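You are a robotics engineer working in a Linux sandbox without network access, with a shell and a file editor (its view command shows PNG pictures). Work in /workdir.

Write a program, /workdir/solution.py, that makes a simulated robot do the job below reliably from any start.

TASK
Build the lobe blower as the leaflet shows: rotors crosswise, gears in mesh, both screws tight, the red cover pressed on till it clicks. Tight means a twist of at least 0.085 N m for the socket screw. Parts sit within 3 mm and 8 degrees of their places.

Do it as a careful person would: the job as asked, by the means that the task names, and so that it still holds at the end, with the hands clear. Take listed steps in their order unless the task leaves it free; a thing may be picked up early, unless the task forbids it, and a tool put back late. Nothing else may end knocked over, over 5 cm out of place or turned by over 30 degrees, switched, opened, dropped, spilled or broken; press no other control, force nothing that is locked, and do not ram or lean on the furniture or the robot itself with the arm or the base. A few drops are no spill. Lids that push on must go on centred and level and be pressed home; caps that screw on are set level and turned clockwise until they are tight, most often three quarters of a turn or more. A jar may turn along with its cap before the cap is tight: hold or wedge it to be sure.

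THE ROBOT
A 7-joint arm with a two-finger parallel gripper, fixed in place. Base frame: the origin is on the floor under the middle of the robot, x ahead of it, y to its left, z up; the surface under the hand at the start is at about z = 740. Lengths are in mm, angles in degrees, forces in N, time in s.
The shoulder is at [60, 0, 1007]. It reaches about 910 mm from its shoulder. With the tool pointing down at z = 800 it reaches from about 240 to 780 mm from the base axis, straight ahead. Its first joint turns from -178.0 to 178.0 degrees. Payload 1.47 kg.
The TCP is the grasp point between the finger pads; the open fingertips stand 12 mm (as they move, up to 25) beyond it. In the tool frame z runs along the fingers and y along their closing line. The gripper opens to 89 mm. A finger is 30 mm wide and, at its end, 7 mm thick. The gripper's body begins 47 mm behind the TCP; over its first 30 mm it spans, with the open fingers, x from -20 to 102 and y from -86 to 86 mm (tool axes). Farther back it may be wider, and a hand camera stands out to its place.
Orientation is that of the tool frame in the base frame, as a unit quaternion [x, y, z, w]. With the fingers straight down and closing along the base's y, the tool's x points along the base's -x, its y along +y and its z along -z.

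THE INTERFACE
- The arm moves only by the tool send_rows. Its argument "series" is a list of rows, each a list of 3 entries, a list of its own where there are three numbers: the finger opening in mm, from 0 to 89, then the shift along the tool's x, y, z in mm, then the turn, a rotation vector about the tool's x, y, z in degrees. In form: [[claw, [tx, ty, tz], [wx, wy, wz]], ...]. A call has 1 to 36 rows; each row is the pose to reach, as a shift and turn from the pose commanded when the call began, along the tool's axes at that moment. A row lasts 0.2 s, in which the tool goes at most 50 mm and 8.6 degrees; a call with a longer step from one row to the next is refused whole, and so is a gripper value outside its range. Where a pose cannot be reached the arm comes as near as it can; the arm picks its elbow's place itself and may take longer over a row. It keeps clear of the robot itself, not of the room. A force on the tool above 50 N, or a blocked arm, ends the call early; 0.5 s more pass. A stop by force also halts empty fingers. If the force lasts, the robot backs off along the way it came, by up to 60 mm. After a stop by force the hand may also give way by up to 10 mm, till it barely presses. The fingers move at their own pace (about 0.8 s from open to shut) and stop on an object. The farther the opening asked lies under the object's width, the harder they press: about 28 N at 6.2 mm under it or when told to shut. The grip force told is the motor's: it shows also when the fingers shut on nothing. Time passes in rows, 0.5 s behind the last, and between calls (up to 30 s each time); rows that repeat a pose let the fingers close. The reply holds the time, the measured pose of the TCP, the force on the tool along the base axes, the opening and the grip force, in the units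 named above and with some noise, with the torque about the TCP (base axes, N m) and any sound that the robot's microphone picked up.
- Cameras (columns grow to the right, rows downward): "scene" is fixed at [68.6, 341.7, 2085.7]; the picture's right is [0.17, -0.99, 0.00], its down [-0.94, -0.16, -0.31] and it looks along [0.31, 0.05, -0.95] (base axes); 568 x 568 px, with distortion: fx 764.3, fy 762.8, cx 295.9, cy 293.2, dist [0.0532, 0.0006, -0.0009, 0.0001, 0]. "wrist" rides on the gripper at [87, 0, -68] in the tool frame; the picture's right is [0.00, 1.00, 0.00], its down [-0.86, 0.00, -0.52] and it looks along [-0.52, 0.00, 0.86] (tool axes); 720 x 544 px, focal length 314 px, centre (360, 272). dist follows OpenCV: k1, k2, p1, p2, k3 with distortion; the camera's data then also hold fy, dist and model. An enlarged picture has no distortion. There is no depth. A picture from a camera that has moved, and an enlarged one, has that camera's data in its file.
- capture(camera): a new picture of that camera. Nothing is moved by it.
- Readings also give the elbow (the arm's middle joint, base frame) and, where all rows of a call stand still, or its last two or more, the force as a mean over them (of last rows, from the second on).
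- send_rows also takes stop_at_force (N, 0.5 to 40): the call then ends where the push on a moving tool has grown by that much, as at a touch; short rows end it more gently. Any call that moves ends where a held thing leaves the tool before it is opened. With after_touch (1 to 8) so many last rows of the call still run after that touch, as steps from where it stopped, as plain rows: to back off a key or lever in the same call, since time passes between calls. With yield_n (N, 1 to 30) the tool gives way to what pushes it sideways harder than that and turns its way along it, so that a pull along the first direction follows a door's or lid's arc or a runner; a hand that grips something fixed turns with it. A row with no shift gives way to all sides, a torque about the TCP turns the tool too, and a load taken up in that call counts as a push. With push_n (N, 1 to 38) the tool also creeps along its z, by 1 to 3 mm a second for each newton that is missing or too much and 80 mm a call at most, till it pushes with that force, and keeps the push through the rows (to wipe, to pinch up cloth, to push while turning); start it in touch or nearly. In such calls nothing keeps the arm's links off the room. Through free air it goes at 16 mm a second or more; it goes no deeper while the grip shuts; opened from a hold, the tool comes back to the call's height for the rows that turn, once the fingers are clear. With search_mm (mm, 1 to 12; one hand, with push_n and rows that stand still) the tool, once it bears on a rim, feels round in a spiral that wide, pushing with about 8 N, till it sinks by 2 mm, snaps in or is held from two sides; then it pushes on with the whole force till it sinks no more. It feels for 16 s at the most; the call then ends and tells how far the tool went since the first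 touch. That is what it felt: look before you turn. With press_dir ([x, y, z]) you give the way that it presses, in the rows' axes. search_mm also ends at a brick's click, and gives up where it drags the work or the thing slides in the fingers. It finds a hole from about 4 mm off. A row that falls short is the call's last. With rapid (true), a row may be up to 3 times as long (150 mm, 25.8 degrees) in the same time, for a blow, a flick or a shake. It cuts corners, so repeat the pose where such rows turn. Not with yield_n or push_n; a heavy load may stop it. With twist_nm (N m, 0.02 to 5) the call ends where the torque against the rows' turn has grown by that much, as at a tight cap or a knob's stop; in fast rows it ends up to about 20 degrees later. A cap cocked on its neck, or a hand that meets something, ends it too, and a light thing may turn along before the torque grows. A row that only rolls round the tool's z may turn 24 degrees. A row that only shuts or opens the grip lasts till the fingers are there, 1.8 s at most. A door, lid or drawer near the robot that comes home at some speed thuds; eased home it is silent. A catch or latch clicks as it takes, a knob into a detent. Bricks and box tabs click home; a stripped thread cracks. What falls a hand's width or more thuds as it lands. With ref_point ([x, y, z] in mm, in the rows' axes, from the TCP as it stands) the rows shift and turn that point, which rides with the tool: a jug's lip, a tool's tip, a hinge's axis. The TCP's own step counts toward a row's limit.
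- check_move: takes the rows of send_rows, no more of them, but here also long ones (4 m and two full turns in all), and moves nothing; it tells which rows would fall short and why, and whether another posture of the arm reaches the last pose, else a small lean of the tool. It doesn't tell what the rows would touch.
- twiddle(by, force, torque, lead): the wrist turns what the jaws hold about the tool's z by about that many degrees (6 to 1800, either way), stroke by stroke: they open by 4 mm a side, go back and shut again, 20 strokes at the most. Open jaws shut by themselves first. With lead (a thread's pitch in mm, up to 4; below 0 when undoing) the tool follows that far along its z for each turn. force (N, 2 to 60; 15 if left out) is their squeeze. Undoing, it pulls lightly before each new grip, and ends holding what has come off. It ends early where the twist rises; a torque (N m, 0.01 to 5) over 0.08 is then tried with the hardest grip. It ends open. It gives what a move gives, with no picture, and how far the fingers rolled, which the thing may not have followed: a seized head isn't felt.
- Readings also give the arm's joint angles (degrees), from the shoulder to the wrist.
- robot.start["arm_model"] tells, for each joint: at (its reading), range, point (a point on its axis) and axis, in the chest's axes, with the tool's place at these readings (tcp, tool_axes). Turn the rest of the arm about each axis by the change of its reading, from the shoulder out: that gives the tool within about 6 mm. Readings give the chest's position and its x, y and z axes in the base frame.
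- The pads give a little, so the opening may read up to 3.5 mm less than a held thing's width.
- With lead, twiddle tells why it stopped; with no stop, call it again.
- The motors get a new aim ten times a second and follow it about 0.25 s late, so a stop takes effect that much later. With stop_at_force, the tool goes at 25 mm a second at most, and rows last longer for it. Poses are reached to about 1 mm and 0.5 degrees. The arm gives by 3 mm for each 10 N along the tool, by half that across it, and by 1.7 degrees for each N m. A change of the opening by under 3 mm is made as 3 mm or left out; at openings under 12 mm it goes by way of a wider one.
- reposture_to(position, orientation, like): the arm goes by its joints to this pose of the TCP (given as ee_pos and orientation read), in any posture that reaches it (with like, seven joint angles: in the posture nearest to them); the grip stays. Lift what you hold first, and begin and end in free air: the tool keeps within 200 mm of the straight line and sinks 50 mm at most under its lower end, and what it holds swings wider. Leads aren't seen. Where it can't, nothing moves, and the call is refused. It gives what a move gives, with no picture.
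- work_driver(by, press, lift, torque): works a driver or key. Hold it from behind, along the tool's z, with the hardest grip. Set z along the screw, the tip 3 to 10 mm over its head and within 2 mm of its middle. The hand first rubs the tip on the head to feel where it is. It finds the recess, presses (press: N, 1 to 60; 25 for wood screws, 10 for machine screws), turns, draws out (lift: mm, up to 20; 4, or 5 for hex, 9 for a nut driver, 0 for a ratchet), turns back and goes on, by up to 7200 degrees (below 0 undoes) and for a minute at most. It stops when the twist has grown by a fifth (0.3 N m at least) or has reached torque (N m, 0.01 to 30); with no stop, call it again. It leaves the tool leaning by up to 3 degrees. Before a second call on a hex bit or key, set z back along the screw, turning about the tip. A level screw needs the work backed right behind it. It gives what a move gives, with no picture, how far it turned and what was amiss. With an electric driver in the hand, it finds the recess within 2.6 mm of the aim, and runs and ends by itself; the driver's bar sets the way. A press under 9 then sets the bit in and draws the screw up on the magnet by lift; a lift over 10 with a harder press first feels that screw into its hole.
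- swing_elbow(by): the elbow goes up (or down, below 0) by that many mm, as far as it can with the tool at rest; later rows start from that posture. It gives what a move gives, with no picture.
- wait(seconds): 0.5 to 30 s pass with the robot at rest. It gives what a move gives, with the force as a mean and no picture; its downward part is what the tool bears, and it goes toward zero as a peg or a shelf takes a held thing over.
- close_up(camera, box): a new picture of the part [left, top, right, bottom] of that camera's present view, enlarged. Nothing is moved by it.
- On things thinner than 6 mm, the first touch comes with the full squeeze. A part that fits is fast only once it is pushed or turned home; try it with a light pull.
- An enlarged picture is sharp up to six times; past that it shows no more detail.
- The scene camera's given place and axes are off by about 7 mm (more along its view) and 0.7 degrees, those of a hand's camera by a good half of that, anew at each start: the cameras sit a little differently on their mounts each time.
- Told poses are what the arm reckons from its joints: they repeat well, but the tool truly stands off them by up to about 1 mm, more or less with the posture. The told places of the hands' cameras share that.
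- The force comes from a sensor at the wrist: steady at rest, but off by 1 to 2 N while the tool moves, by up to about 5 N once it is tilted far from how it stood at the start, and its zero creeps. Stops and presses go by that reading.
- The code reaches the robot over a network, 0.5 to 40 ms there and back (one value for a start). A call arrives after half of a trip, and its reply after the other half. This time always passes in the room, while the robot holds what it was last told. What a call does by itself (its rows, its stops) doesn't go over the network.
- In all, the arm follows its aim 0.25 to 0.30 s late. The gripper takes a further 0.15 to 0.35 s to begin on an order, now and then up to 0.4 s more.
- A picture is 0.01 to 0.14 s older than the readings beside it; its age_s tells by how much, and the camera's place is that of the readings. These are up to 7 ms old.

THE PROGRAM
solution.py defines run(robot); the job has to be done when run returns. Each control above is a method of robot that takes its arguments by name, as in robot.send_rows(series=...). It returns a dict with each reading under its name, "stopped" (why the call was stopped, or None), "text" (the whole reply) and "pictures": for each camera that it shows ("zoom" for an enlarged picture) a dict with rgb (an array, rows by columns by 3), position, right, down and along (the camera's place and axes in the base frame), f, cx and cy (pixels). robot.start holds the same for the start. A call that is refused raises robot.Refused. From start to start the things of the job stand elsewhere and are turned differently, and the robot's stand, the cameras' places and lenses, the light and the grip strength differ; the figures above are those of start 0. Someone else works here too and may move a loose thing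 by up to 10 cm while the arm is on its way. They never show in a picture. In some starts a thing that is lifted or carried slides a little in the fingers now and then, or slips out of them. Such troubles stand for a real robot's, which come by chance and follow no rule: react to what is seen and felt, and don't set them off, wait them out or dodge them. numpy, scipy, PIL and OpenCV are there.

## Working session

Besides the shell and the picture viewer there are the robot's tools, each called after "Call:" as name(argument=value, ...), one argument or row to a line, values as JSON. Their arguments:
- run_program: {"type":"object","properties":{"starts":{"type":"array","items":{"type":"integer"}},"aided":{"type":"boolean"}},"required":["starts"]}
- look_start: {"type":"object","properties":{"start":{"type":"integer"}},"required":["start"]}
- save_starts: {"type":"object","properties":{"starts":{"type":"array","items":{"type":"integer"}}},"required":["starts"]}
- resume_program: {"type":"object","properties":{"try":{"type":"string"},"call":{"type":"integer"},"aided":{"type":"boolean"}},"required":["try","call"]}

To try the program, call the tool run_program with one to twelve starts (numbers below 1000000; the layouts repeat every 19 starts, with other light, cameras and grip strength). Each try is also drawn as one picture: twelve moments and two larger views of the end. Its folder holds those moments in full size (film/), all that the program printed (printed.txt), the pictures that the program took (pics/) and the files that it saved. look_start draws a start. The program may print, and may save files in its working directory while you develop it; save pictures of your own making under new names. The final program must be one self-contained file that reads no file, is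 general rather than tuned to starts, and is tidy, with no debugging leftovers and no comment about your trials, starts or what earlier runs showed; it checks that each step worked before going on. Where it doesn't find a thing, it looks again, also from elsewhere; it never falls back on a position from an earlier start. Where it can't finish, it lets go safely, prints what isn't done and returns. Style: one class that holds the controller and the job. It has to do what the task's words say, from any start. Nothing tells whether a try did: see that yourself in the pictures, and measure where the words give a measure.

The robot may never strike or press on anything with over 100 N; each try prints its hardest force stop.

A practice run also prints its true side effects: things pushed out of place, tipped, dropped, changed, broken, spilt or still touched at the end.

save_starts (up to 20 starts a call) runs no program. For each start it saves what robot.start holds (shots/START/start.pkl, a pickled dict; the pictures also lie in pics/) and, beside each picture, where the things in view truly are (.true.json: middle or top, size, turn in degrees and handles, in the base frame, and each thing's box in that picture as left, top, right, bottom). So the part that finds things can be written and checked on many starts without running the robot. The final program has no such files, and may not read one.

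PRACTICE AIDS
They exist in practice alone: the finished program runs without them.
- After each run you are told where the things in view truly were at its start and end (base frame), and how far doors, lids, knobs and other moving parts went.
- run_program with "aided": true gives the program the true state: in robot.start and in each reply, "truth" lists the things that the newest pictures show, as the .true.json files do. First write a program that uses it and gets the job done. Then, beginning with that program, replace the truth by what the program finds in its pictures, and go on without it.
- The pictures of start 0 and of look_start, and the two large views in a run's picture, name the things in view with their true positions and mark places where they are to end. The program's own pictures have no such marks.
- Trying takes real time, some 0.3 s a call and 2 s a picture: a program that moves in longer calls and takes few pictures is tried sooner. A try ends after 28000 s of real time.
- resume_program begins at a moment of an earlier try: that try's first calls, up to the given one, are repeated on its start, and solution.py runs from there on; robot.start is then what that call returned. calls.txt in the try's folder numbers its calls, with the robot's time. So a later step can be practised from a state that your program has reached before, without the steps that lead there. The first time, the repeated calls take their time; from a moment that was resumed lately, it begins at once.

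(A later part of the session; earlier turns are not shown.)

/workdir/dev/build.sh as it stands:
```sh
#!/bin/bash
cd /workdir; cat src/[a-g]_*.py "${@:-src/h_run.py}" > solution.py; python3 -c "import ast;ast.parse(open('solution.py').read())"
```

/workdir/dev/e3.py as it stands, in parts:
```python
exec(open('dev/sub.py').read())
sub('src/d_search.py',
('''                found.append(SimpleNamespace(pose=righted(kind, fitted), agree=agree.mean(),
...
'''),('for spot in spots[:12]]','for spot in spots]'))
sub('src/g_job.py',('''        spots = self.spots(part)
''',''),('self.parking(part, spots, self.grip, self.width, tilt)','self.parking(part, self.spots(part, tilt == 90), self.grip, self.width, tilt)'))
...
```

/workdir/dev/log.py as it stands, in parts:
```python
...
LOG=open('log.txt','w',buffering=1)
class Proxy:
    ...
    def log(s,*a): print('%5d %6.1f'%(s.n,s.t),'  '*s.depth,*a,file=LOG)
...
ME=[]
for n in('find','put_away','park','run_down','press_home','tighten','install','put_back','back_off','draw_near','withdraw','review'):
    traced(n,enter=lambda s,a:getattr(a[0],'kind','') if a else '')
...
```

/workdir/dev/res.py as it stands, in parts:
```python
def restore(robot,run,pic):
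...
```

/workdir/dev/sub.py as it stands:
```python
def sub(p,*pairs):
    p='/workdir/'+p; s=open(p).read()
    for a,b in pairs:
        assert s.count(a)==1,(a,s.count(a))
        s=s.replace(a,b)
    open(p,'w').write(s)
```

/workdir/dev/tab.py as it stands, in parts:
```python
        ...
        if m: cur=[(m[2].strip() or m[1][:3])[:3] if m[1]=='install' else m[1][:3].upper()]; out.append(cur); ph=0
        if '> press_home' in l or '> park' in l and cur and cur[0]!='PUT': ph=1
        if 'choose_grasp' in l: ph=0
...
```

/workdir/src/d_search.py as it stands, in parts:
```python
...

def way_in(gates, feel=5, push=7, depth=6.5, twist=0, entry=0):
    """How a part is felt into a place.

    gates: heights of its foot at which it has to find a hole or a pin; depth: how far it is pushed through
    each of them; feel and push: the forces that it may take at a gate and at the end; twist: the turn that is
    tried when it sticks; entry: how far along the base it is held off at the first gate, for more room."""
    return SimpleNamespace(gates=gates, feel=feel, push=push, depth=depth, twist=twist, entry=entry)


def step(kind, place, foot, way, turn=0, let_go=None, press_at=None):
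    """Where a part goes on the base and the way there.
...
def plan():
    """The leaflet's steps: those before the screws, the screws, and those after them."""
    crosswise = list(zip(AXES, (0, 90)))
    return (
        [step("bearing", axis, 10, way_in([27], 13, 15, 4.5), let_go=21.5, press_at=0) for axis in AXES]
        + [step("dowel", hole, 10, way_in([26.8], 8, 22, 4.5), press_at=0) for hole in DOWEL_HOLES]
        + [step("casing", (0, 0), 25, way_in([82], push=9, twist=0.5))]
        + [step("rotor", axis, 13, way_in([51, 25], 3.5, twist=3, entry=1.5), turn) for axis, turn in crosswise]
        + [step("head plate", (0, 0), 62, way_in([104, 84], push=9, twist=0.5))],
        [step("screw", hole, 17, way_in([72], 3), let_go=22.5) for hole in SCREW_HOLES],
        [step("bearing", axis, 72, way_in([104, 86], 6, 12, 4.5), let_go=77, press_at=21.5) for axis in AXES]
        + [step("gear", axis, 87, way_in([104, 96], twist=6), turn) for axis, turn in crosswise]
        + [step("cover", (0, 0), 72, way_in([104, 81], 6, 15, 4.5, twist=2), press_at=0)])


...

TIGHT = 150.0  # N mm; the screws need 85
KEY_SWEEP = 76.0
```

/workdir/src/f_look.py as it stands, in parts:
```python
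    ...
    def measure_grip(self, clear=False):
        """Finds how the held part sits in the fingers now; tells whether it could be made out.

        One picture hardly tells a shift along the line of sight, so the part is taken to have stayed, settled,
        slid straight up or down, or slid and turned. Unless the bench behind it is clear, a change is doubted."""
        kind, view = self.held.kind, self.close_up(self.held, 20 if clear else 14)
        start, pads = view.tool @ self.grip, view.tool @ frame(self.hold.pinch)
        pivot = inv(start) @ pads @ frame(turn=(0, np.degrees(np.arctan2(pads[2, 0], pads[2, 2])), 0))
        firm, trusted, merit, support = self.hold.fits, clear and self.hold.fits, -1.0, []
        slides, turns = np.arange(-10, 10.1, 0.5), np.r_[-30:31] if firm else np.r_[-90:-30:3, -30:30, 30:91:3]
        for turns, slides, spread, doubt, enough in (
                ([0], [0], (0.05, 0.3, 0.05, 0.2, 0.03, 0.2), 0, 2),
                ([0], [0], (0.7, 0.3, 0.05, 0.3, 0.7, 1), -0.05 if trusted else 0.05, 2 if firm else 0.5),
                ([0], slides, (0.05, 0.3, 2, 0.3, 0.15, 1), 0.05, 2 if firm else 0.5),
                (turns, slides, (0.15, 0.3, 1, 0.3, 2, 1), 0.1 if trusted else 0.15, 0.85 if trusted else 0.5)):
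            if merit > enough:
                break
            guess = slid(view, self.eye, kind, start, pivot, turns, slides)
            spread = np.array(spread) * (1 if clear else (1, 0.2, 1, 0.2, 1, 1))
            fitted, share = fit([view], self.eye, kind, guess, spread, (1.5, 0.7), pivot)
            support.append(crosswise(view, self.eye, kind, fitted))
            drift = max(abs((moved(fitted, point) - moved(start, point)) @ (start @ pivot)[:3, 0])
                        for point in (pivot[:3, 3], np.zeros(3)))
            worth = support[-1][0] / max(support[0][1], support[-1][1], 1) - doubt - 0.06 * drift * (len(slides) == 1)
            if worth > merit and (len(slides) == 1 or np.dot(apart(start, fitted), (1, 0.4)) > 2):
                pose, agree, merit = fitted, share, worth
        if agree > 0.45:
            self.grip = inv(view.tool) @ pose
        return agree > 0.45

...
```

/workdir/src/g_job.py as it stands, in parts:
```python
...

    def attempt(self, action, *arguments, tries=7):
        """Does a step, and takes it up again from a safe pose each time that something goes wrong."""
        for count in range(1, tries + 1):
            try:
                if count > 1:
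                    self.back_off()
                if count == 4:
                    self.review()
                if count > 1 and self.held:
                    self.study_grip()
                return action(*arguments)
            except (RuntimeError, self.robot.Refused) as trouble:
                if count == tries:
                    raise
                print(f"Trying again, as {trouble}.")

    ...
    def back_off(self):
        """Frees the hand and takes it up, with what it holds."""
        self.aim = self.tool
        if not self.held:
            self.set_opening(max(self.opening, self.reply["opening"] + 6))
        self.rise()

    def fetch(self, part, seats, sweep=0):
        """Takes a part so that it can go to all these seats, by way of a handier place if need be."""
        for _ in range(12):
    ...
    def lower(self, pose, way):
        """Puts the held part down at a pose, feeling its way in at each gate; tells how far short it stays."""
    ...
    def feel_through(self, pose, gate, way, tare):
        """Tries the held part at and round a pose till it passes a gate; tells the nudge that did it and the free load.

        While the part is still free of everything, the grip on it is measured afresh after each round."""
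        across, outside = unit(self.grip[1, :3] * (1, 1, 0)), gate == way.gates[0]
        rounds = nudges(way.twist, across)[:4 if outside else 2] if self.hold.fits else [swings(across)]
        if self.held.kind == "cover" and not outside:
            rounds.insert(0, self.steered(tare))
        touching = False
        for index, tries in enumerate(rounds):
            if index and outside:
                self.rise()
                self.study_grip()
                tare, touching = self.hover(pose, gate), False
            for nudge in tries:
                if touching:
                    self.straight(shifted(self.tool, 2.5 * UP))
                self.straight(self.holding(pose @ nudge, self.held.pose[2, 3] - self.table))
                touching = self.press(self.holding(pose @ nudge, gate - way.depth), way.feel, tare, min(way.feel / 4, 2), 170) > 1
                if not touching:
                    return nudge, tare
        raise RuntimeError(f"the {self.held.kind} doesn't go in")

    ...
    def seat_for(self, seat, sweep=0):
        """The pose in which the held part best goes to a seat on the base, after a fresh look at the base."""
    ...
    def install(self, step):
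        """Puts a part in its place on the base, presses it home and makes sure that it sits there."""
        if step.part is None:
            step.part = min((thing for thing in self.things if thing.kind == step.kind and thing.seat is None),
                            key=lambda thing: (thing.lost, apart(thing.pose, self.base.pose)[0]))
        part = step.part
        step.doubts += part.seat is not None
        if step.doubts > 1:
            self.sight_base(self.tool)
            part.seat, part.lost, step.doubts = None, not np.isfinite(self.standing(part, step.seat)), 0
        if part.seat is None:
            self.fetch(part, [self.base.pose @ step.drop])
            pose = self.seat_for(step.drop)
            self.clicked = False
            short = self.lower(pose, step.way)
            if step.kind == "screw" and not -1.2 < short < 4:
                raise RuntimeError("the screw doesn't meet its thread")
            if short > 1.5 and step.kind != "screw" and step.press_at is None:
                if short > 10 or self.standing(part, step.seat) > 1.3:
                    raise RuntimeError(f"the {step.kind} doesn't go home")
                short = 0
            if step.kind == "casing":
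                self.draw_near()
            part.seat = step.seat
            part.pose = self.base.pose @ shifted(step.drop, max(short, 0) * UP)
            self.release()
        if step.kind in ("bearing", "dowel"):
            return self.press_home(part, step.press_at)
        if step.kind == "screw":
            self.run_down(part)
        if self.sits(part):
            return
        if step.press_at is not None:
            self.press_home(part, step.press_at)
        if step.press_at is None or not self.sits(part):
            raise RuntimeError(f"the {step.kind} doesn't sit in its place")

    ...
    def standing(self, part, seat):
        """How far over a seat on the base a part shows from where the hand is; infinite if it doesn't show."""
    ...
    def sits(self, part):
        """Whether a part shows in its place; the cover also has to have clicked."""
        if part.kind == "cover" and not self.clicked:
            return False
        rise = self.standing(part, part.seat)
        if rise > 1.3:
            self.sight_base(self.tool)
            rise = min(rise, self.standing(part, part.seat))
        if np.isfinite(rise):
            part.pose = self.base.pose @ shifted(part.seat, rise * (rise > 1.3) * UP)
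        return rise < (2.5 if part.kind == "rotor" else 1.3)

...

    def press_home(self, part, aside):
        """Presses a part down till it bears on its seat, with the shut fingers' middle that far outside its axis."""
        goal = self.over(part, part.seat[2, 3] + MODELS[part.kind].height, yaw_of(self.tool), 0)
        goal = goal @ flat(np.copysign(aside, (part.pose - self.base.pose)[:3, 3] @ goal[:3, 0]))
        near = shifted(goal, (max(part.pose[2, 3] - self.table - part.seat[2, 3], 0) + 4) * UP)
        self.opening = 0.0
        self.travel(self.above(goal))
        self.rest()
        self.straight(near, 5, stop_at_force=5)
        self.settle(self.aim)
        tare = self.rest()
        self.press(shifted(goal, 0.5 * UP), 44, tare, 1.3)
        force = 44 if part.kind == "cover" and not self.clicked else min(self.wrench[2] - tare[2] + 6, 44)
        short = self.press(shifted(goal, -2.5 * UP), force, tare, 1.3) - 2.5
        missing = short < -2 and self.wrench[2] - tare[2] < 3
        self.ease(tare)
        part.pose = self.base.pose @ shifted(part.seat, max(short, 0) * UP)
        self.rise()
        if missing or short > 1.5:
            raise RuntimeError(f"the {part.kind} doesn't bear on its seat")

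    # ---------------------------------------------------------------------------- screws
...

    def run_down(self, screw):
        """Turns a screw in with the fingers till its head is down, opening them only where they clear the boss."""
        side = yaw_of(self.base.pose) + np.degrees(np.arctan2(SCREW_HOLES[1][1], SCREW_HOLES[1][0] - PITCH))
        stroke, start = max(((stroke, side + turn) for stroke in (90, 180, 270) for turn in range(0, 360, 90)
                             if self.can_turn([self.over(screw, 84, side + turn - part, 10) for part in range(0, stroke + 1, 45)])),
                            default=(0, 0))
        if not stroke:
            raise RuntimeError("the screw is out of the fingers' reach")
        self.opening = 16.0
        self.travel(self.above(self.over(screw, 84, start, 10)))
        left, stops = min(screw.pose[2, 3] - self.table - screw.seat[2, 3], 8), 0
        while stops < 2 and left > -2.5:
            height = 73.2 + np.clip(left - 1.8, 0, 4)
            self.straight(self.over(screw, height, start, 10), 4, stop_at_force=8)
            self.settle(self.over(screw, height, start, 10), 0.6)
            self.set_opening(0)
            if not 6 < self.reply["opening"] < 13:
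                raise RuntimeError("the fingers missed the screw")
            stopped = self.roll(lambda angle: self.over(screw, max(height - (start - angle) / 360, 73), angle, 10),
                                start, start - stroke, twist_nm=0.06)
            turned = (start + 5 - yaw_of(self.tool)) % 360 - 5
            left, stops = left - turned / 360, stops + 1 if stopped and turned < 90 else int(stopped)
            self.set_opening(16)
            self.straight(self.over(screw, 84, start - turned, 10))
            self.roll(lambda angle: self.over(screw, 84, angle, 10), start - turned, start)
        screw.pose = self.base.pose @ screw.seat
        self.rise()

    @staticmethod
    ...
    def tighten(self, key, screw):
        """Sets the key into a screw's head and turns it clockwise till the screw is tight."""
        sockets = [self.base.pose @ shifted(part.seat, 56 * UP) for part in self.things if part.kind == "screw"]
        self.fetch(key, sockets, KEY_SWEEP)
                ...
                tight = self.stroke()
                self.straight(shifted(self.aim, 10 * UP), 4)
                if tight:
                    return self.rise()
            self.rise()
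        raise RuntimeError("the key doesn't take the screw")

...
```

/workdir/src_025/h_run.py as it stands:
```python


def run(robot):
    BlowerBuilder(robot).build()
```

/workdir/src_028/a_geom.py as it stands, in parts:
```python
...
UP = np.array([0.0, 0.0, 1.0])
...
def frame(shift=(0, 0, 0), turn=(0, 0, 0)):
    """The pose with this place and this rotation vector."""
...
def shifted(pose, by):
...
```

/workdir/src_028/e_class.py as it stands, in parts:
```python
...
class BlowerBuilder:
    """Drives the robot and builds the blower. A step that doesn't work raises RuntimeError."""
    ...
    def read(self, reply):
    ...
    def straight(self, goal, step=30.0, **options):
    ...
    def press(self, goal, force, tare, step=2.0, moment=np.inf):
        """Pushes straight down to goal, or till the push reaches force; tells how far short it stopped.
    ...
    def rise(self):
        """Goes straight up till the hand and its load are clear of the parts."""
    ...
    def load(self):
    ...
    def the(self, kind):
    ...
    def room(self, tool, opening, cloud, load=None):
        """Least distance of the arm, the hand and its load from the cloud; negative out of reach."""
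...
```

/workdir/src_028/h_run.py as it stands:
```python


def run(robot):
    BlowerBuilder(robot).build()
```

```bash
cd /workdir; cp -r src src_032; cat > /tmp/e5.py <<'EOF'
exec(open('/workdir/dev/sub.py').read())
sub('src/d_search.py',
('''def way_in(gates, feel=5, push=7, depth=6.5, twist=0, entry=0):''','''def way_in(gates, feel=5, push=7, depth=6.5, twist=0, entry=0, guide=np.inf):'''),
('''how far along the base it is held off at the first gate, for more room."""
    return SimpleNamespace(gates=gates, feel=feel, push=push, depth=depth, twist=twist, entry=entry)''',
'''how far along the base it is held off at the first gate, for more room;
    guide: how far over its foot a hole holds it at the second gate, so that it has to be tipped there."""
    return SimpleNamespace(gates=gates, feel=feel, push=push, depth=depth, twist=twist, entry=entry, guide=guide)'''),
('''way_in([72], 3), let_go=22.5)''','''way_in([72, 29.3], 3, guide=43), let_go=22.5)'''),
('''TIGHT = 150.0''','''PLAY = {"rotor": 2.5, "gear": 2.5}  # how far over its seat a loosely fitting part may seem to stand
TIGHT = 150.0'''))
sub('src/g_job.py',
('''    def attempt(self, action, *arguments, tries=7):''','''    def attempt(self, action, *arguments, tries=10):'''),
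('''                if count == 4:''','''                if count % 4 == 0:'''),
('''                if touching:
                    self.straight(shifted(self.tool, 2.5 * UP))
''','''                if not outside:
                    nudge = nudge @ frame(turn=np.degrees(np.cross(nudge[:3, 3], UP)) / way.guide)
                if touching:
                    self.straight(shifted(self.tool, 2.5 * UP))
'''),
('''            part.seat, part.lost, step.doubts = None, not np.isfinite(self.standing(part, step.seat)), 0
''','''            part.lost, step.doubts = not np.isfinite(self.standing(part, step.seat)), 0
            if part.lost or step.kind != "screw":
                part.seat = None
'''),
('''            if step.kind == "screw" and not -1.2 < short < 4:
                raise RuntimeError("the screw doesn't meet its thread")
''',''),
('''self.standing(part, step.seat) > 1.3:''','''self.standing(part, step.seat) > PLAY.get(step.kind, 1.3):'''),
('''        if step.kind == "screw":
            self.run_down(part)
''','''        if step.kind == "screw":
            return self.run_down(part)
'''),
('''        rise = self.standing(part, part.seat)
        if rise > 1.3:''','''        rise, play = self.standing(part, part.seat), PLAY.get(part.kind, 1.3)
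        if rise > play:'''),
('''rise * (rise > 1.3) * UP)
        return rise < (2.5 if part.kind == "rotor" else 1.3)''','''rise * (rise > play) * UP)
        return rise <= play'''),
('''    def press_home(self, part, aside):
        """Presses a part down till it bears on its seat, with the shut fingers' middle that far outside its axis."""
''','''    def press_on(self, part, force, aside=0):
        """Presses a part down with the shut fingers, that far outside its axis; tells how far over its seat it stays."""
'''),
('''        self.press(shifted(goal, 0.5 * UP), 44, tare, 1.3)
        force = 44 if part.kind == "cover" and not self.clicked else min(self.wrench[2] - tare[2] + 6, 44)
''','''        self.press(shifted(goal, 0.5 * UP), force, tare, 1.3)
        if part.kind != "cover" or self.clicked:
            force = min(self.wrench[2] - tare[2] + 6, force)
'''),
('''        if missing or short > 1.5:
            raise RuntimeError(f"the {part.kind} doesn't bear on its seat")
''','''        if missing:
            raise RuntimeError(f"the {part.kind} isn't felt in its place")
        return short

    def press_home(self, part, aside):
        if self.press_on(part, 44, aside) > 1.5:
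            raise RuntimeError(f"the {part.kind} doesn't bear on its seat")
'''),
('''    def run_down(self, screw):
        """Turns a screw in with the fingers till its head is down, opening them only where they clear the boss."""
''','''    def run_down(self, screw):
        """Turns a screw in till its head is down, feeling before and after how high it stands."""
        left = self.press_on(screw, 5)
        if left > 6.8:
            screw.seat = None
            raise RuntimeError("the screw stands beside its thread")
        if not self.spin(screw, left) or self.press_on(screw, 5) > 1.2:
            raise RuntimeError("the screw's head isn't down")

    def spin(self, screw, left):
        """Turns a screw with the fingers, opening them only where they clear the boss; tells whether it came to a stop.

        left is how far it has to go, at a millimetre a turn."""
'''),
('''        left, stops = min(screw.pose[2, 3] - self.table - screw.seat[2, 3], 8), 0
''','''        stops = 0
'''),
('''        screw.pose = self.base.pose @ screw.seat
        self.rise()
''','''        self.rise()
        return stops == 2
'''),
('''                self.straight(shifted(self.aim, 10 * UP), 4)
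                if tight:
                    return self.rise()
            self.rise()
''','''                self.rise()
                if tight:
                    return
'''))
EOF
python3 /tmp/e5.py; sed -i "s/'run_down','press_home'/'run_down','spin','press_on'/" dev/log.py; sed -i "s/> press_home/> press_on/" dev/tab.py
R="032_start47 032_start48 032_start45 029_start40 028_start32"
(python3 dev/g3.py gear,bearing,cover $R > /tmp/ga.txt 2>&1 &) ; sleep 3; sed -i 's/(1, 0.4)) > 2)/(1, 0.4)) > 1.4)/' src/f_look.py;  python3 dev/g3.py gear,bearing,cover $R > /tmp/gb.txt 2>&1; sleep 10; cut -c1-200 /tmp/ga.txt; echo; diff /tmp/ga.txt /tmp/gb.txt | cut -c1-200
```

```text
32_47 bearing 23 1st [0.68, 0.83, 0.96, 0.95] before [ 0.  -0.7 -1.3] -0.2 new [ 0.  -1.7 -1.2] -0.5 d [ 0.   1.1 -0. ] 0.7
32_47 gear 99  [0.18, 0.83, 0.68] before [ 0.3 -1.  -1.8] 2.8 new [ 0.2 -2.9 -1.7] 2.7 d [ 0.1  1.8 -0. ] -0.4
32_47 gear 100  [0.85, 0.82, 0.82] before [ 0.3 -2.1 -2.4] 1.7 new [ 0.3 -2.  -2.4] 1.7 d [ 0. -0.  0.] 0.0
32_47 gear 101  [0.8, 0.79, 0.8] before [ 0.3 -2.3 -2.2] 1.7 new [ 0.3 -2.3 -2.2] 1.7 d [-0.  0. -0.] 0.0
32_47 gear 102  [0.81, 0.74, 0.65] before [-0.3 -2.7 -1.9] 0.8 new [-0.3 -2.7 -1.9] 0.8 d [ 0. -0.  0.] 0.0
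32_47 gear 103  [0.81, 0.76, 0.7] before [ 0.  -2.2 -2. ] -0.4 new [ 0.  -2.1 -2.1] -0.4 d [-0. -0.  0.] 0.0
32_47 gear 105  [0.73, 0.68, 0.68] before [ 0.2 -1.8 -2.5] -0.5 new [ 0.2 -1.7 -2.5] -0.5 d [ 0. -0.  0.] 0.0
32_47 gear 107  [0.69, 0.68, 0.66] before [ 0.1 -2.  -1.7] -0.3 new [ 0.1 -1.9 -1.7] -0.3 d [-0. -0.  0.] 0.0
32_47 gear 109  [0.66, 0.66, 0.65] before [-0.  -2.2 -1.6] 1.5 new [-0.  -2.2 -1.6] 1.5 d [ 0. -0.  0.] 0.0
32_47 gear 111  [0.68, 0.7, 0.7] before [-0.1 -1.4 -2.4] 0.5 new [-0.1 -1.3 -2.4] 0.5 d [-0. -0. -0.] 0.0
32_47 gear 113  [0.67, 0.65, 0.68] before [ 0.3 -1.8 -2.3] 0.7 new [ 0.3 -1.8 -2.3] 0.6 d [ 0. -0.  0.] 0.0
32_47 gear 114  [0.6, 0.63, 0.6] before [-0.8 -1.  -2.6] 0.7 new [-0.8 -1.  -2.6] 0.7 d [-0. -0.  0.] 0.0
29_40 cover 105  [0.29, 0.31, 0.99] before [ 0.6 -0.4 -5.8] 0.3 new [ 0.6 -0.4 -0.2] 0.3 d [-0.  -0.  -5.6] -0.1
29_40 cover 107  [0.37, 0.55, 0.99] before [ 0.9 -0.8 -1.8] -0.3 new [ 0.9 -0.9  0.7] -0.3 d [-0.   0.  -2.5] -0.0
28_32 bearing 95 1st [0.92, 0.93, 0.92] before [0.5 0.2 0.5] 179.8 new [0.2 0.3 0.5] 179.8 d [ 0.3 -0.1 -0. ] -0.2
28_32 bearing 97  [0.95, 0.95, 0.96] before [-0.1  0.1 -0.3] 179.8 new [-0.1  0.1 -0.3] 179.8 d [ 0.  0. -0.] -0.0
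28_32 cover 113  [0.27, 0.69, 0.6] before [-0.2  0.4 -1.1] 2.8 new [-0.1  0.3  1.2] 2.5 d [-0.2  0.2 -2.3] 0.4
gear slide 1st:0/12 t2:4/12 t-2:4/12 t5:12/12 t-5:11/12 t12:2/12 t-12:3/12 t4s:7/12 slide:0/21
bearing slide 1st:0/21 t2:0/21 t-2:0/21 t5:21/21 t-5:21/21 t12:2/21 t-12:0/21 t4s:1/21 slide:0/20
cover slide 1st:0/5 t2:0/5 t-2:0/5 t5:0/5 t-5:1/5 t12:0/5 t-12:1/5 t4s:1/5 slide:0/7
```

```bash
cd /workdir; sed -i 's/(1, 0.4)) > 1.4)/(1, 0.4)) > 2)/' src/f_look.py; cat > dev/x21.py <<'EOF'

def run(robot):
    global print
    import builtins; _p=builtins.print
    s=restore(robot,'032_start46',63) if 0 else None
    f=open('/workdir/runs/032_start46/ctx.pkl','rb')
    while 1:
        c=pickle.load(f)
        if c['pic']==63: break
    s=BlowerBuilder(Proxy(robot)); s.__dict__.update(c['state'][0]); s.overview=[]; R=s.robot
    part=s.held; s.held=None; s.read(robot.start); s.aim=s.tool; s.opening=16.
    def print(*a,**k):
        if k: return _p(*a,**k)
        R.log('PRINT',*a); _p(*a)
    steps=plan()[1]; other=next(t for t in s.things if t.kind=='screw' and t is not part)
    steps[0].part=other; st=steps[1]; st.part=part; part.seat=st.seat; part.pose=s.base.pose@shifted(st.drop,1.9*UP); out=[]
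    try:
        try: s.run_down(part); _p('ran down at once'); return
        except RuntimeError as e: print(e)
        s.attempt(s.fetch,part,[s.base.pose@st.drop]); pose=s.seat_for(st.drop); g0=s.grip.copy(); mg=s.measure_grip; s.measure_grip=lambda **k:True
        for ax in ((1.8,0,0),(-1.8,0,0),(0,1.8,0),(0,-1.8,0)):
            s.grip=g0@frame((0,0,20))@frame(turn=ax)@frame((0,0,-20)); R.log('TILT',ax)
            try: out.append(round(float(s.lower(pose,st.way)),1))
            except RuntimeError as e: out.append(str(e))
            s.rise()
        s.grip=g0; s.measure_grip=mg; _p(out)
        s.attempt(s.install,st)
        for x in steps[::-1]: s.attempt(s.tighten,s.the('key'),x.part)
        _p('done')
    except Exception: traceback.print_exc(file=LOG); _p(traceback.format_exc()[-300:])
EOF
dev/build.sh dev/log.py dev/x21.py
```

```text
(no output)
```

Call:
resume_program(
  try="032_start46",
  call=693,
  aided=true,
)

```text
start 46: the program ran to its end; ended at 1135 s after 130 calls; force stops 0; side effects: none; picture: runs/033_start46/film.png
truly, at the start (base frame, mm): blower base plate middle [437.0, 336.0, 752.0], turned 42.0 degrees; rotor casing middle [264.0, 412.0, 758.0], turned -48.0 degrees; head plate middle [591.0, 196.0, 749.0], turned 53.0 degrees; sealed bearing middle [338.0, 434.0, 747.0], turned -5.0 degrees; sealed bearing middle [143.0, 518.0, 747.0], turned -123.0 degrees; dowel pin middle [375.0, 573.0, 781.0], turned -45.0 degrees; lobe rotor middle [228.0, 612.0, 785.0], turned 62.0 degrees; timing gear middle [721.0, 318.0, 748.0], turned -17.0 degrees; sealed bearing middle [283.0, 765.0, 747.0], turned -131.0 degrees; sealed bearing middle [163.0, 458.0, 747.0], turned -19.0 degrees; dowel pin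 middle [403.0, 544.0, 781.0], turned -45.0 degrees; lobe rotor middle [498.0, 466.0, 785.0], turned -130.0 degrees; timing gear middle [522.0, 87.0, 748.0], turned 158.0 degrees; socket screw middle [704.0, 258.0, 775.0], turned -45.0 degrees; socket screw middle [732.0, 230.0, 775.0], turned -45.0 degrees; gear cover middle [717.0, 99.0, 759.0], turned 51.0 degrees
truly, at the end (base frame, mm): blower base plate middle [436.0, 336.0, 752.0], turned 42.0 degrees; rotor casing middle [436.0, 336.0, 783.0], turned -138.0 degrees; head plate middle [436.0, 336.0, 811.0], turned 42.0 degrees; sealed bearing middle [143.0, 518.0, 747.0], turned -123.0 degrees; dowel pin middle [485.0, 360.0, 786.0], turned -63.0 degrees; lobe rotor middle [448.0, 347.0, 798.0], turned -48.0 degrees; timing gear middle [721.0, 318.0, 748.0], turned -17.0 degrees; sealed bearing middle [283.0, 765.0, 747.0], turned -131.0 degrees; dowel pin middle [386.0, 312.0, 786.0], turned -93.0 degrees; lobe rotor middle [424.0, 326.0, 798.0], turned 37.0 degrees; timing gear middle [522.0, 87.0, 748.0], turned 158.0 degrees; socket screw middle [407.0, 290.0, 787.0], turned 13.0 degrees; socket screw middle [466.0, 383.0, 787.0], turned 162.0 degrees; gear cover middle [717.0, 99.0, 759.0], turned 51.0 degrees; leaflet middle [700.0, 569.0, 873.0], turned -42.0 degrees; hex key middle [778.0, 184.0, 802.0], turned 45.0 degrees
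ran down at once
```

```bash
cd /workdir; grep -v "turn_key" runs/033_start46/log.txt | cut -c1-175 | head -100
```

```text
    0  936.3  > run_down screw
    0  936.3    > press_on screw
   11  948.6      press z 83.3 short 4.8 F [-1.5 -1.6  6.8]/5 op 0.0 
   11  948.6      press z 83.3 short 7.8 F [-1.5 -1.6  6.8]/5 op 0.0 
   15  953.3    > spin screw
   19  965.8      roll yaw -26 stopped False op 9.5 
   27  978.0      roll yaw -27 stopped False op 9.5 
   33  989.1      roll yaw -27 stopped False op 9.5 
   39  999.5      roll yaw -26 stopped False op 9.5 
   48 1012.9      roll yaw -26 stopped False op 9.5 
   54 1022.7      roll yaw -26 stopped False op 9.5 
   60 1033.4      roll yaw -26 stopped False op 9.5 
   66 1044.9      roll yaw -26 stopped False op 9.5 
   72 1056.5      roll yaw -26 stopped False op 9.5 
   78 1067.0      roll yaw -27 stopped False op 9.5 
   84 1077.5      roll yaw -26 stopped False op 8.7 
   90 1087.7      roll yaw -26 stopped False op 8.4 
   96 1096.5      STOP send_rows stopped in row 3: the torque grew by the amount asked; the commanded pose is now the measured one F [0.4, -0.5, 0.4]
   96 1096.5      roll yaw 132 stopped True op 8.4 
  102 1103.7      STOP send_rows stopped in row 2: the torque grew by the amount asked; the commanded pose is now the measured one F [0.5, -0.6, 0.3]
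  102 1103.7      roll yaw 132 stopped True op 8.4 
  107 1109.8    > press_on screw
  123 1127.4      press z 78.4 short -0.1 F [ 0.2  0.4 -0.1]/5 op 0.0 
  126 1130.8      press z 77.4 short 1.9 F [0.7 0.3 6.3]/5 op 0.0 
```

```bash
cd /workdir; python3 - <<'EOF'
exec(open('/workdir/dev/sub.py').read())
sub('dev/x21.py',("""        try: s.run_down(part); _p('ran down at once'); return
        except RuntimeError as e: print(e)
""","""        part.seat=None; part.pose=s.base.pose@shifted(st.seat,7.7*UP); s.back_off()
"""))
EOF
dev/build.sh dev/log.py dev/x21.py
```

```text
(no output)
```

Call:
resume_program(
  try="032_start46",
  call=693,
  aided=true,
)

```text
start 46: the program ran to its end; ended at 1204 s after 222 calls; force stops 0; side effects: lb screw2 is still touched; picture: runs/034_start46/film.png
truly, at the start (base frame, mm): blower base plate middle [437.0, 336.0, 752.0], turned 42.0 degrees; rotor casing middle [264.0, 412.0, 758.0], turned -48.0 degrees; head plate middle [591.0, 196.0, 749.0], turned 53.0 degrees; sealed bearing middle [338.0, 434.0, 747.0], turned -5.0 degrees; sealed bearing middle [143.0, 518.0, 747.0], turned -123.0 degrees; dowel pin middle [375.0, 573.0, 781.0], turned -45.0 degrees; lobe rotor middle [228.0, 612.0, 785.0], turned 62.0 degrees; timing gear middle [721.0, 318.0, 748.0], turned -17.0 degrees; sealed bearing middle [283.0, 765.0, 747.0], turned -131.0 degrees; sealed bearing middle [163.0, 458.0, 747.0], turned -19.0 degrees; dowel pin middle [403.0, 544.0, 781.0], turned -45.0 degrees; lobe rotor middle [498.0, 466.0, 785.0], turned -130.0 degrees; timing gear middle [522.0, 87.0, 748.0], turned 158.0 degrees; socket screw middle [704.0, 258.0, 775.0], turned -45.0 degrees; socket screw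 middle [732.0, 230.0, 775.0], turned -45.0 degrees; gear cover middle [717.0, 99.0, 759.0], turned 51.0 degrees
truly, at the end (base frame, mm): blower base plate middle [436.0, 337.0, 752.0], turned 42.0 degrees; rotor casing middle [436.0, 337.0, 783.0], turned -138.0 degrees; head plate middle [436.0, 337.0, 811.0], turned 42.0 degrees; sealed bearing middle [143.0, 518.0, 747.0], turned -123.0 degrees; dowel pin middle [485.0, 361.0, 786.0], turned -62.0 degrees; lobe rotor middle [448.0, 347.0, 798.0], turned -48.0 degrees; timing gear middle [721.0, 318.0, 748.0], turned -17.0 degrees; sealed bearing middle [283.0, 765.0, 747.0], turned -131.0 degrees; dowel pin middle [386.0, 312.0, 786.0], turned -93.0 degrees; lobe rotor middle [424.0, 327.0, 798.0], turned 38.0 degrees; timing gear middle [522.0, 87.0, 748.0], turned 158.0 degrees; socket screw middle [407.0, 290.0, 787.0], turned 14.0 degrees; socket screw middle [443.0, 344.0, 892.0], turned 134.0 degrees; gear cover middle [717.0, 99.0, 759.0], turned 51.0 degrees; leaflet middle [700.0, 569.0, 873.0], turned -42.0 degrees; hex key middle [778.0, 184.0, 802.0], turned 45.0 degrees
[-0.4, 0.6, -1.3, 0.5]
 deepcopy(value, memo)
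                             ~~~~~~~~^^^^^^^^^^^^^
    y = copier(memo)
TypeError: Proxy.__getattr__.<locals>.call() takes 0 positional arguments but 1 was given
```

```bash
cd /workdir; grep -v "turn_key\|stopped False" runs/034_start46/log.txt | cut -c1-175 | head -80
```

```text
    0  936.3  > back_off 
    3  939.6  choose_grasp screw (10, 0, 30, 0) op 18 fits True tilt 0 pinch [ 0.  0. -6.] r 558 cpu 4
    6  947.4  spot screw True pic 1 [0.84] [466.28 383.06 764.86  41.73   1.02] TRUE d=[-1.8 -0.2 -0.4] dyaw=0.0 tilt=4/1.0 z=[25. 86.] 
   16  959.3  measure_grip CLRT pic 2 [0.74, 0.92, 0.92] [-0.9 -1.  -0. ] [ 0.9 -0.8  0.1] op 9.5 TRUE d=[ 0.2 -0.4 -0.5] dyaw=0.0 tilt=2/2.0 z=[128. 189.] 
   19  962.8  spot base True pic 3 [0.98] [435.76 336.69 740.05  41.92   0.03] TRUE d=[ 0.2 -0.7 -0.6] dyaw=0.1 tilt=0/0.0 z=[ 0. 25.] 
   19  962.8  TILT (1.8, 0, 0)
   38  984.9  press z 65.2 short -0.3 F [-0.1  0.   0. ]/3 op 9.5 
   52 1002.6  press z 22.8 short -0.0 F [ 0.  -1.4 -0.4]/3 op 9.5 
   55 1006.0  press z 21.7 short 1.1 F [-1.  -2.4  8.2]/7 op 9.5 
   59 1011.2  TILT (-1.8, 0, 0)
   78 1032.7  press z 65.8 short 0.3 F [-0.1 -0.3 -0.1]/3 op 9.5 
   92 1050.5  press z 22.8 short -0.0 F [0.8 0.6 1.7]/3 op 9.5 
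   94 1052.8  press z 22.8 short 2.1 F [0.1 0.7 9.3]/7 op 9.5 
   98 1058.0  TILT (0, 1.8, 0)
  114 1076.5  press z 69.4 short 3.9 F [-0.2  0.   5.1]/3 op 9.5 
  120 1082.9  press z 69.4 short 3.9 F [0.3 0.1 5.5]/3 op 9.5 
  126 1089.4  press z 69.7 short 4.2 F [-0.3 -1.5  3.8]/3 op 9.5 
  148 1115.3  press z 65.6 short 0.1 F [-0.2  0.7  0.1]/3 op 9.5 
  161 1132.0  press z 22.3 short -0.5 F [1.  0.2 0.5]/3 op 9.5 
  162 1133.2  press z 20.9 short 0.2 F [1.2 2.1 0.9]/7 op 9.5 
  166 1138.3  TILT (0, -1.8, 0)
  187 1161.3  press z 69.6 short 4.1 F [-0.7 -0.3  4. ]/3 op 9.5 
  198 1173.5  press z 65.1 short -0.4 F [-0.5 -0.1 -0.4]/3 op 9.5 
  214 1193.5  press z 22.7 short -0.1 F [-0.4  0.9  1.9]/3 op 9.5 
  216 1195.7  press z 22.7 short 2.0 F [-3.8 -2.3 10.3]/7 op 9.5 
  220 1200.9  > install screw
  222 1203.9  RAISE install TypeError('Proxy.__getattr__.<locals>.call() takes 0 positional arguments but 1 was given')
Traceback (most recent call last):
  File "solution.py", line 2156, in run
    s.attempt(s.install,st)
    ~~~~~~~~~^^^^^^^^^^^^^^
  File "solution.py", line 1599, in attempt
    return action(*arguments)
  File "solution.py", line 2066, in g
    try: r=f(s,*a,**k)
           ~^^^^^^^^^^
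  File "solution.py", line 1823, in install
    pose = self.seat_for(step.drop)
  File "solution.py", line 1806, in seat_for
    self.sight_base(pose @ inv(self.grip))
    ~~~~~~~~~~~~~~~^^^^^^^^^^^^^^^^^^^^^^^
  File "solution.py", line 1794, in sight_base
    if self.spot(self.base):
       ~~~~~~~~~^^^^^^^^^^^
  File "solution.py", line 2115, in g
    st=copy.deepcopy(({k:v for k,v in s.__dict__.items() if k not in('robot','reply','overview')},a,k)); op=s.reply['opening']; n=s.robot.pics; r=None
TypeError: Proxy.__getattr__.<locals>.call() takes 0 positional arguments but 1 was given
```

```bash
cd /workdir; dev/build.sh; python3 -m pyflakes solution.py 2>&1 | head; awk 'length>120{print FILENAME":"FNR": "length}' src/*.py | tr '\n' ' '; echo; python3 - <<'EOF'
import re,ast
s=open('/workdir/solution.py').read(); t=ast.parse(s)
names=[n.name for n in ast.walk(t) if isinstance(n,ast.FunctionDef)]+[x.id for n in t.body if isinstance(n,ast.Assign) for tt in n.targets for x in ast.walk(tt) if isinstance(x,ast.Name)]
print([n for n in names if len(re.findall(r'\b'+n+r'\b',s))<2]); print(len(s.splitlines()))
EOF
sed -n 270,313p src/e_class.py; sed -n 1,16p src/f_look.py; awk 'length>120{print FILENAME":"FNR":"$0}' src/*.py
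```

```text
python3.13: No module named pyflakes
src/d_search.py:153: 123 src/d_search.py:198: 122 src/d_search.py:208: 124 src/d_search.py:214: 128 src/d_search.py:331: 126 src/d_search.py:356: 121 src/d_search.py:363: 130 src/d_search.py:367: 127 src/e_class.py:89: 127 src/e_class.py:199: 130 src/e_class.py:247: 122 src/e_class.py:295: 128 src/e_class.py:297: 122 src/f_look.py:42: 125 src/f_look.py:83: 124 src/f_look.py:142: 130 src/f_look.py:212: 122 src/f_look.py:258: 126 src/g_job.py:61: 122 src/g_job.py:80: 126 src/g_job.py:135: 130 src/g_job.py:217: 123 src/g_job.py:270: 121 src/g_job.py:281: 126 src/g_job.py:302: 121 src/g_job.py:350: 132 src/g_job.py:429: 121 
['__init__']
2039
                else:
                    held = righted(part.kind, grasp.grip, -UP)
                    worth = -1 if self.parking(part, spots, held, grasp.width, grasp.tilt) is None else 7
                if worth > 0 and cost + 9 - worth < best[0]:
                    best = (cost + 9 - worth, grasp, opening)
            if len(best) > 1:
                return best[1:]
        part.lost = True
        raise RuntimeError(f"there is no way to take the {part.kind}")

    def spots(self, part, lying=False):
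        """Free places on the bench within easy reach, the best first.

        Those for a lying part have room for the hand to come leaning in along their x and take it again."""
        grid = [flat(*from_polar(azimuth, radius, self.table, 0)[:3, 3], azimuth)
                for azimuth in range(-90, 91, 4) for radius in (range(390, 591, 25) if lying else range(340, 641, 25))]
        places, shape = np.array(grid)[:, :3, 3], MODELS[part.kind]
        radius = norm(shape.points - shape.middle, axis=1).max()
        around = np.array([places + (radius + 25) * heading(angle) for angle in range(0, 360, 30)])
        inside = np.sort(likeness(self.overview, self.eye, "bench", around), axis=0)[2] > 0.4
        cloud, distance = self.cloud(part), norm((places - part.pose[:3, 3])[:, :2], axis=1)
        space = cKDTree(cloud[:, :2]).query(places[:, :2])[0] - radius
        spots = [grid[k] for k in np.argsort(distance / 15 - np.minimum(space, 60)) if inside[k] and space[k] > 8]
        if not lying:
            return spots[:12]
        hands = [flat(-radius / 2, 0, 12) @ frame(turn=(0, -35, 0)) @ flat(0, 0, 25, turn) @ FINGERS_DOWN for turn in BOTH_WAYS]
        spots = (spot @ flat(yaw=turn) for spot in spots[:80] for turn in (0, 50, -50))
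        return list(islice((spot for spot in spots if any(self.room(spot @ tool, 70, cloud) > 12 for tool in hands)), 20))

    def parking(self, part, spots, grip, width, tilt):
        """A pose in which a part that is so held can be put down at this tilt, in its rack or at one of the spots."""
        rest, cloud = landing(part.kind, grip, tilt), self.cloud(part)
        rest = shifted(rest, np.clip(0.6 - underside(rest @ inv(grip), width - 8), 0, 6) * UP * (tilt > 0))
        if tilt == 90:
            choices = [(spot @ rest, 360) for spot in spots]
        elif part.kind in RACKS:
            choices = [(part.home, period) for period in (360, 180, 15)[2 * (part.kind != "key"):]]
        else:
            choices = [(spot @ rest, 15) for spot in spots]
        for seat, period in choices:
            worth, pose = self.best_seat(part.kind, seat, grip, width, cloud, period=period)
            if worth > 0:
                return pose
        return None

    # --------------------------------------------------------------------------- looking

    def picture(self, points=None, thing=None):
        """A wrist picture, enlarged to take in these points if any are given."""
        if points is None:
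            picture = self.robot.capture(camera="wrist")["pictures"]["wrist"]
        else:
            pixels = project(LENS, self.tool @ self.eye, points)
            low, high = np.clip(pixels.min(0), 0, LENS.size), np.clip(pixels.max(0), 0, LENS.size)
            half = LENS.size * np.clip(((high - low) / LENS.size).max(), 1 / 6, 1) / 2
            middle = np.clip((low + high) / 2, half, LENS.size - half)
            box = np.r_[middle - half, middle + half].round().astype(int).tolist()
            picture = self.robot.close_up(camera="wrist", box=box)["pictures"]["zoom"]
        axes = Rotation.from_matrix(np.c_[picture["right"], picture["down"], picture["along"]])
        told = frame(picture["position"], axes.as_rotvec(degrees=True)) @ inv(EYE)
src/d_search.py:153:        score, pose = align(views, eye, guise(kind), pose, reach * share, np.arange(-2, 3) * 10 * share, reach * share / 3,
src/d_search.py:198:        pose = align(quick, eye, guise(kind), flat(*place[:2], floor) @ rest, np.clip(shape.size / 4, 12, 24), yaws, 2)[1]
src/d_search.py:208:            fitted = fit(views, eye, name, pose, (2, 2, 0.3, 0.3, 0.3, 3) if level else (3, 3, 3, 4, 4, 4), (2.5, 1.2, 0.7),
src/d_search.py:214:                found.append(SimpleNamespace(pose=righted(kind, shifted(fitted, max(-clear.max(), 0) * UP)), agree=agree.mean(),
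src/d_search.py:331:    return all(gap(moved(inv(shifted(tool, rise * way_up(tool))) @ pose, MODELS[kind].points), hand(round(opening))).min() > 0
src/d_search.py:356:            spare = (min(underside(touching, opening) for opening in (width, width + 8)) - table - 0.8) / -touching[2, 2]
src/d_search.py:363:                cost = 12 / margin + abs(lean) / 20 + abs(roll) / 25 + 5 * abs(across[2]) + norm(place - MODELS[kind].middle) / 20
src/d_search.py:367:                            name=(width, place, lean), grip=grip, width=width, pinch=moved(grip, place), fits=False, tilt=tilt,
src/e_class.py:89:            if height - goal[2, 3] < 0.3 or borne[2] > force or norm(borne[:3]) > 46 or borne[2] > 2 and abs(turning) > moment:
src/e_class.py:199:            poses = [flat(*seat[:3, 3], turn - part) @ frame(-seat[:3, 3]) @ seat for part in np.unique(np.linspace(0, sweep, 4))]
src/e_class.py:247:        ways = (GRASPS[part.kind] if tilt < 40 else []) + (rescues(part.kind, part.pose, self.table) if tilt > 10 else [])
src/e_class.py:295:        hands = [flat(-radius / 2, 0, 12) @ frame(turn=(0, -35, 0)) @ flat(0, 0, 25, turn) @ FINGERS_DOWN for turn in BOTH_WAYS]
src/e_class.py:297:        return list(islice((spot for spot in spots if any(self.room(spot @ tool, 70, cloud) > 12 for tool in hands)), 20))
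src/f_look.py:42:        return (pose for pose in poses if self.room(pose, self.width if self.held else self.opening, cloud, self.load()) > 10
src/f_look.py:83:        return [thing for thing in candidates(views, self.eye, kind, self.table, area, others, count) if thing.merit > 0.04]
src/f_look.py:142:        pose, agree = max((fit([view], self.eye, kind, pose @ flat(yaw=tooth), spread, (1.5, 0.7), inv(pose) @ flat(*pose[:3, 3]))
src/f_look.py:212:                ways += [way for way in make_out(close, self.eye, kind, here[:3], {self.table, max([self.table, *under])})
src/f_look.py:258:        poses = [top] + [shifted(top, way * heading(angle) + 15 * UP) for way in (45, 90, 140) for angle in range(0, 360, 45)]
src/g_job.py:61:        """Comes down on a part, takes hold of it and lifts it; for a thin one the fingertips first feel for the bench."""
src/g_job.py:80:        self.grip = righted(part.kind, shifted(grasp.grip, (inv(self.tool) @ part.pose - grasp.grip)[:3, 3] * (1, 0, 1)), -UP)
src/g_job.py:135:                touching = self.press(self.holding(pose @ nudge, gate - way.depth), way.feel, tare, min(way.feel / 4, 2), 170) > 1
src/g_job.py:217:            worth, pose = self.best_seat(self.held.kind, self.base.pose @ seat, self.grip, self.width, self.cloud(), sweep)
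src/g_job.py:270:                    self.straight(shifted(self.aim, shift - (self.tool - start)[:3, 3] * (1, 1, 0)), 3, stop_at_force=35)
src/g_job.py:281:        pose, agree = max((fit([view], self.eye, part.kind, shifted(seat, start * UP), (0.4, 0.4, 2, 0.3, 0.3, 1), (1.5, 0.7))
src/g_job.py:302:        """Presses a part down with the shut fingers, that far outside its axis; tells how far over its seat it stays."""
src/g_job.py:350:                             if self.can_turn([self.over(screw, 84, side + turn - part, 10) for part in range(0, stroke + 1, 45)])),
src/g_job.py:429:        tasks += [("tighten a screw", lambda step: self.tighten(self.the("key"), step.part), (step,)) for step in screws]
```

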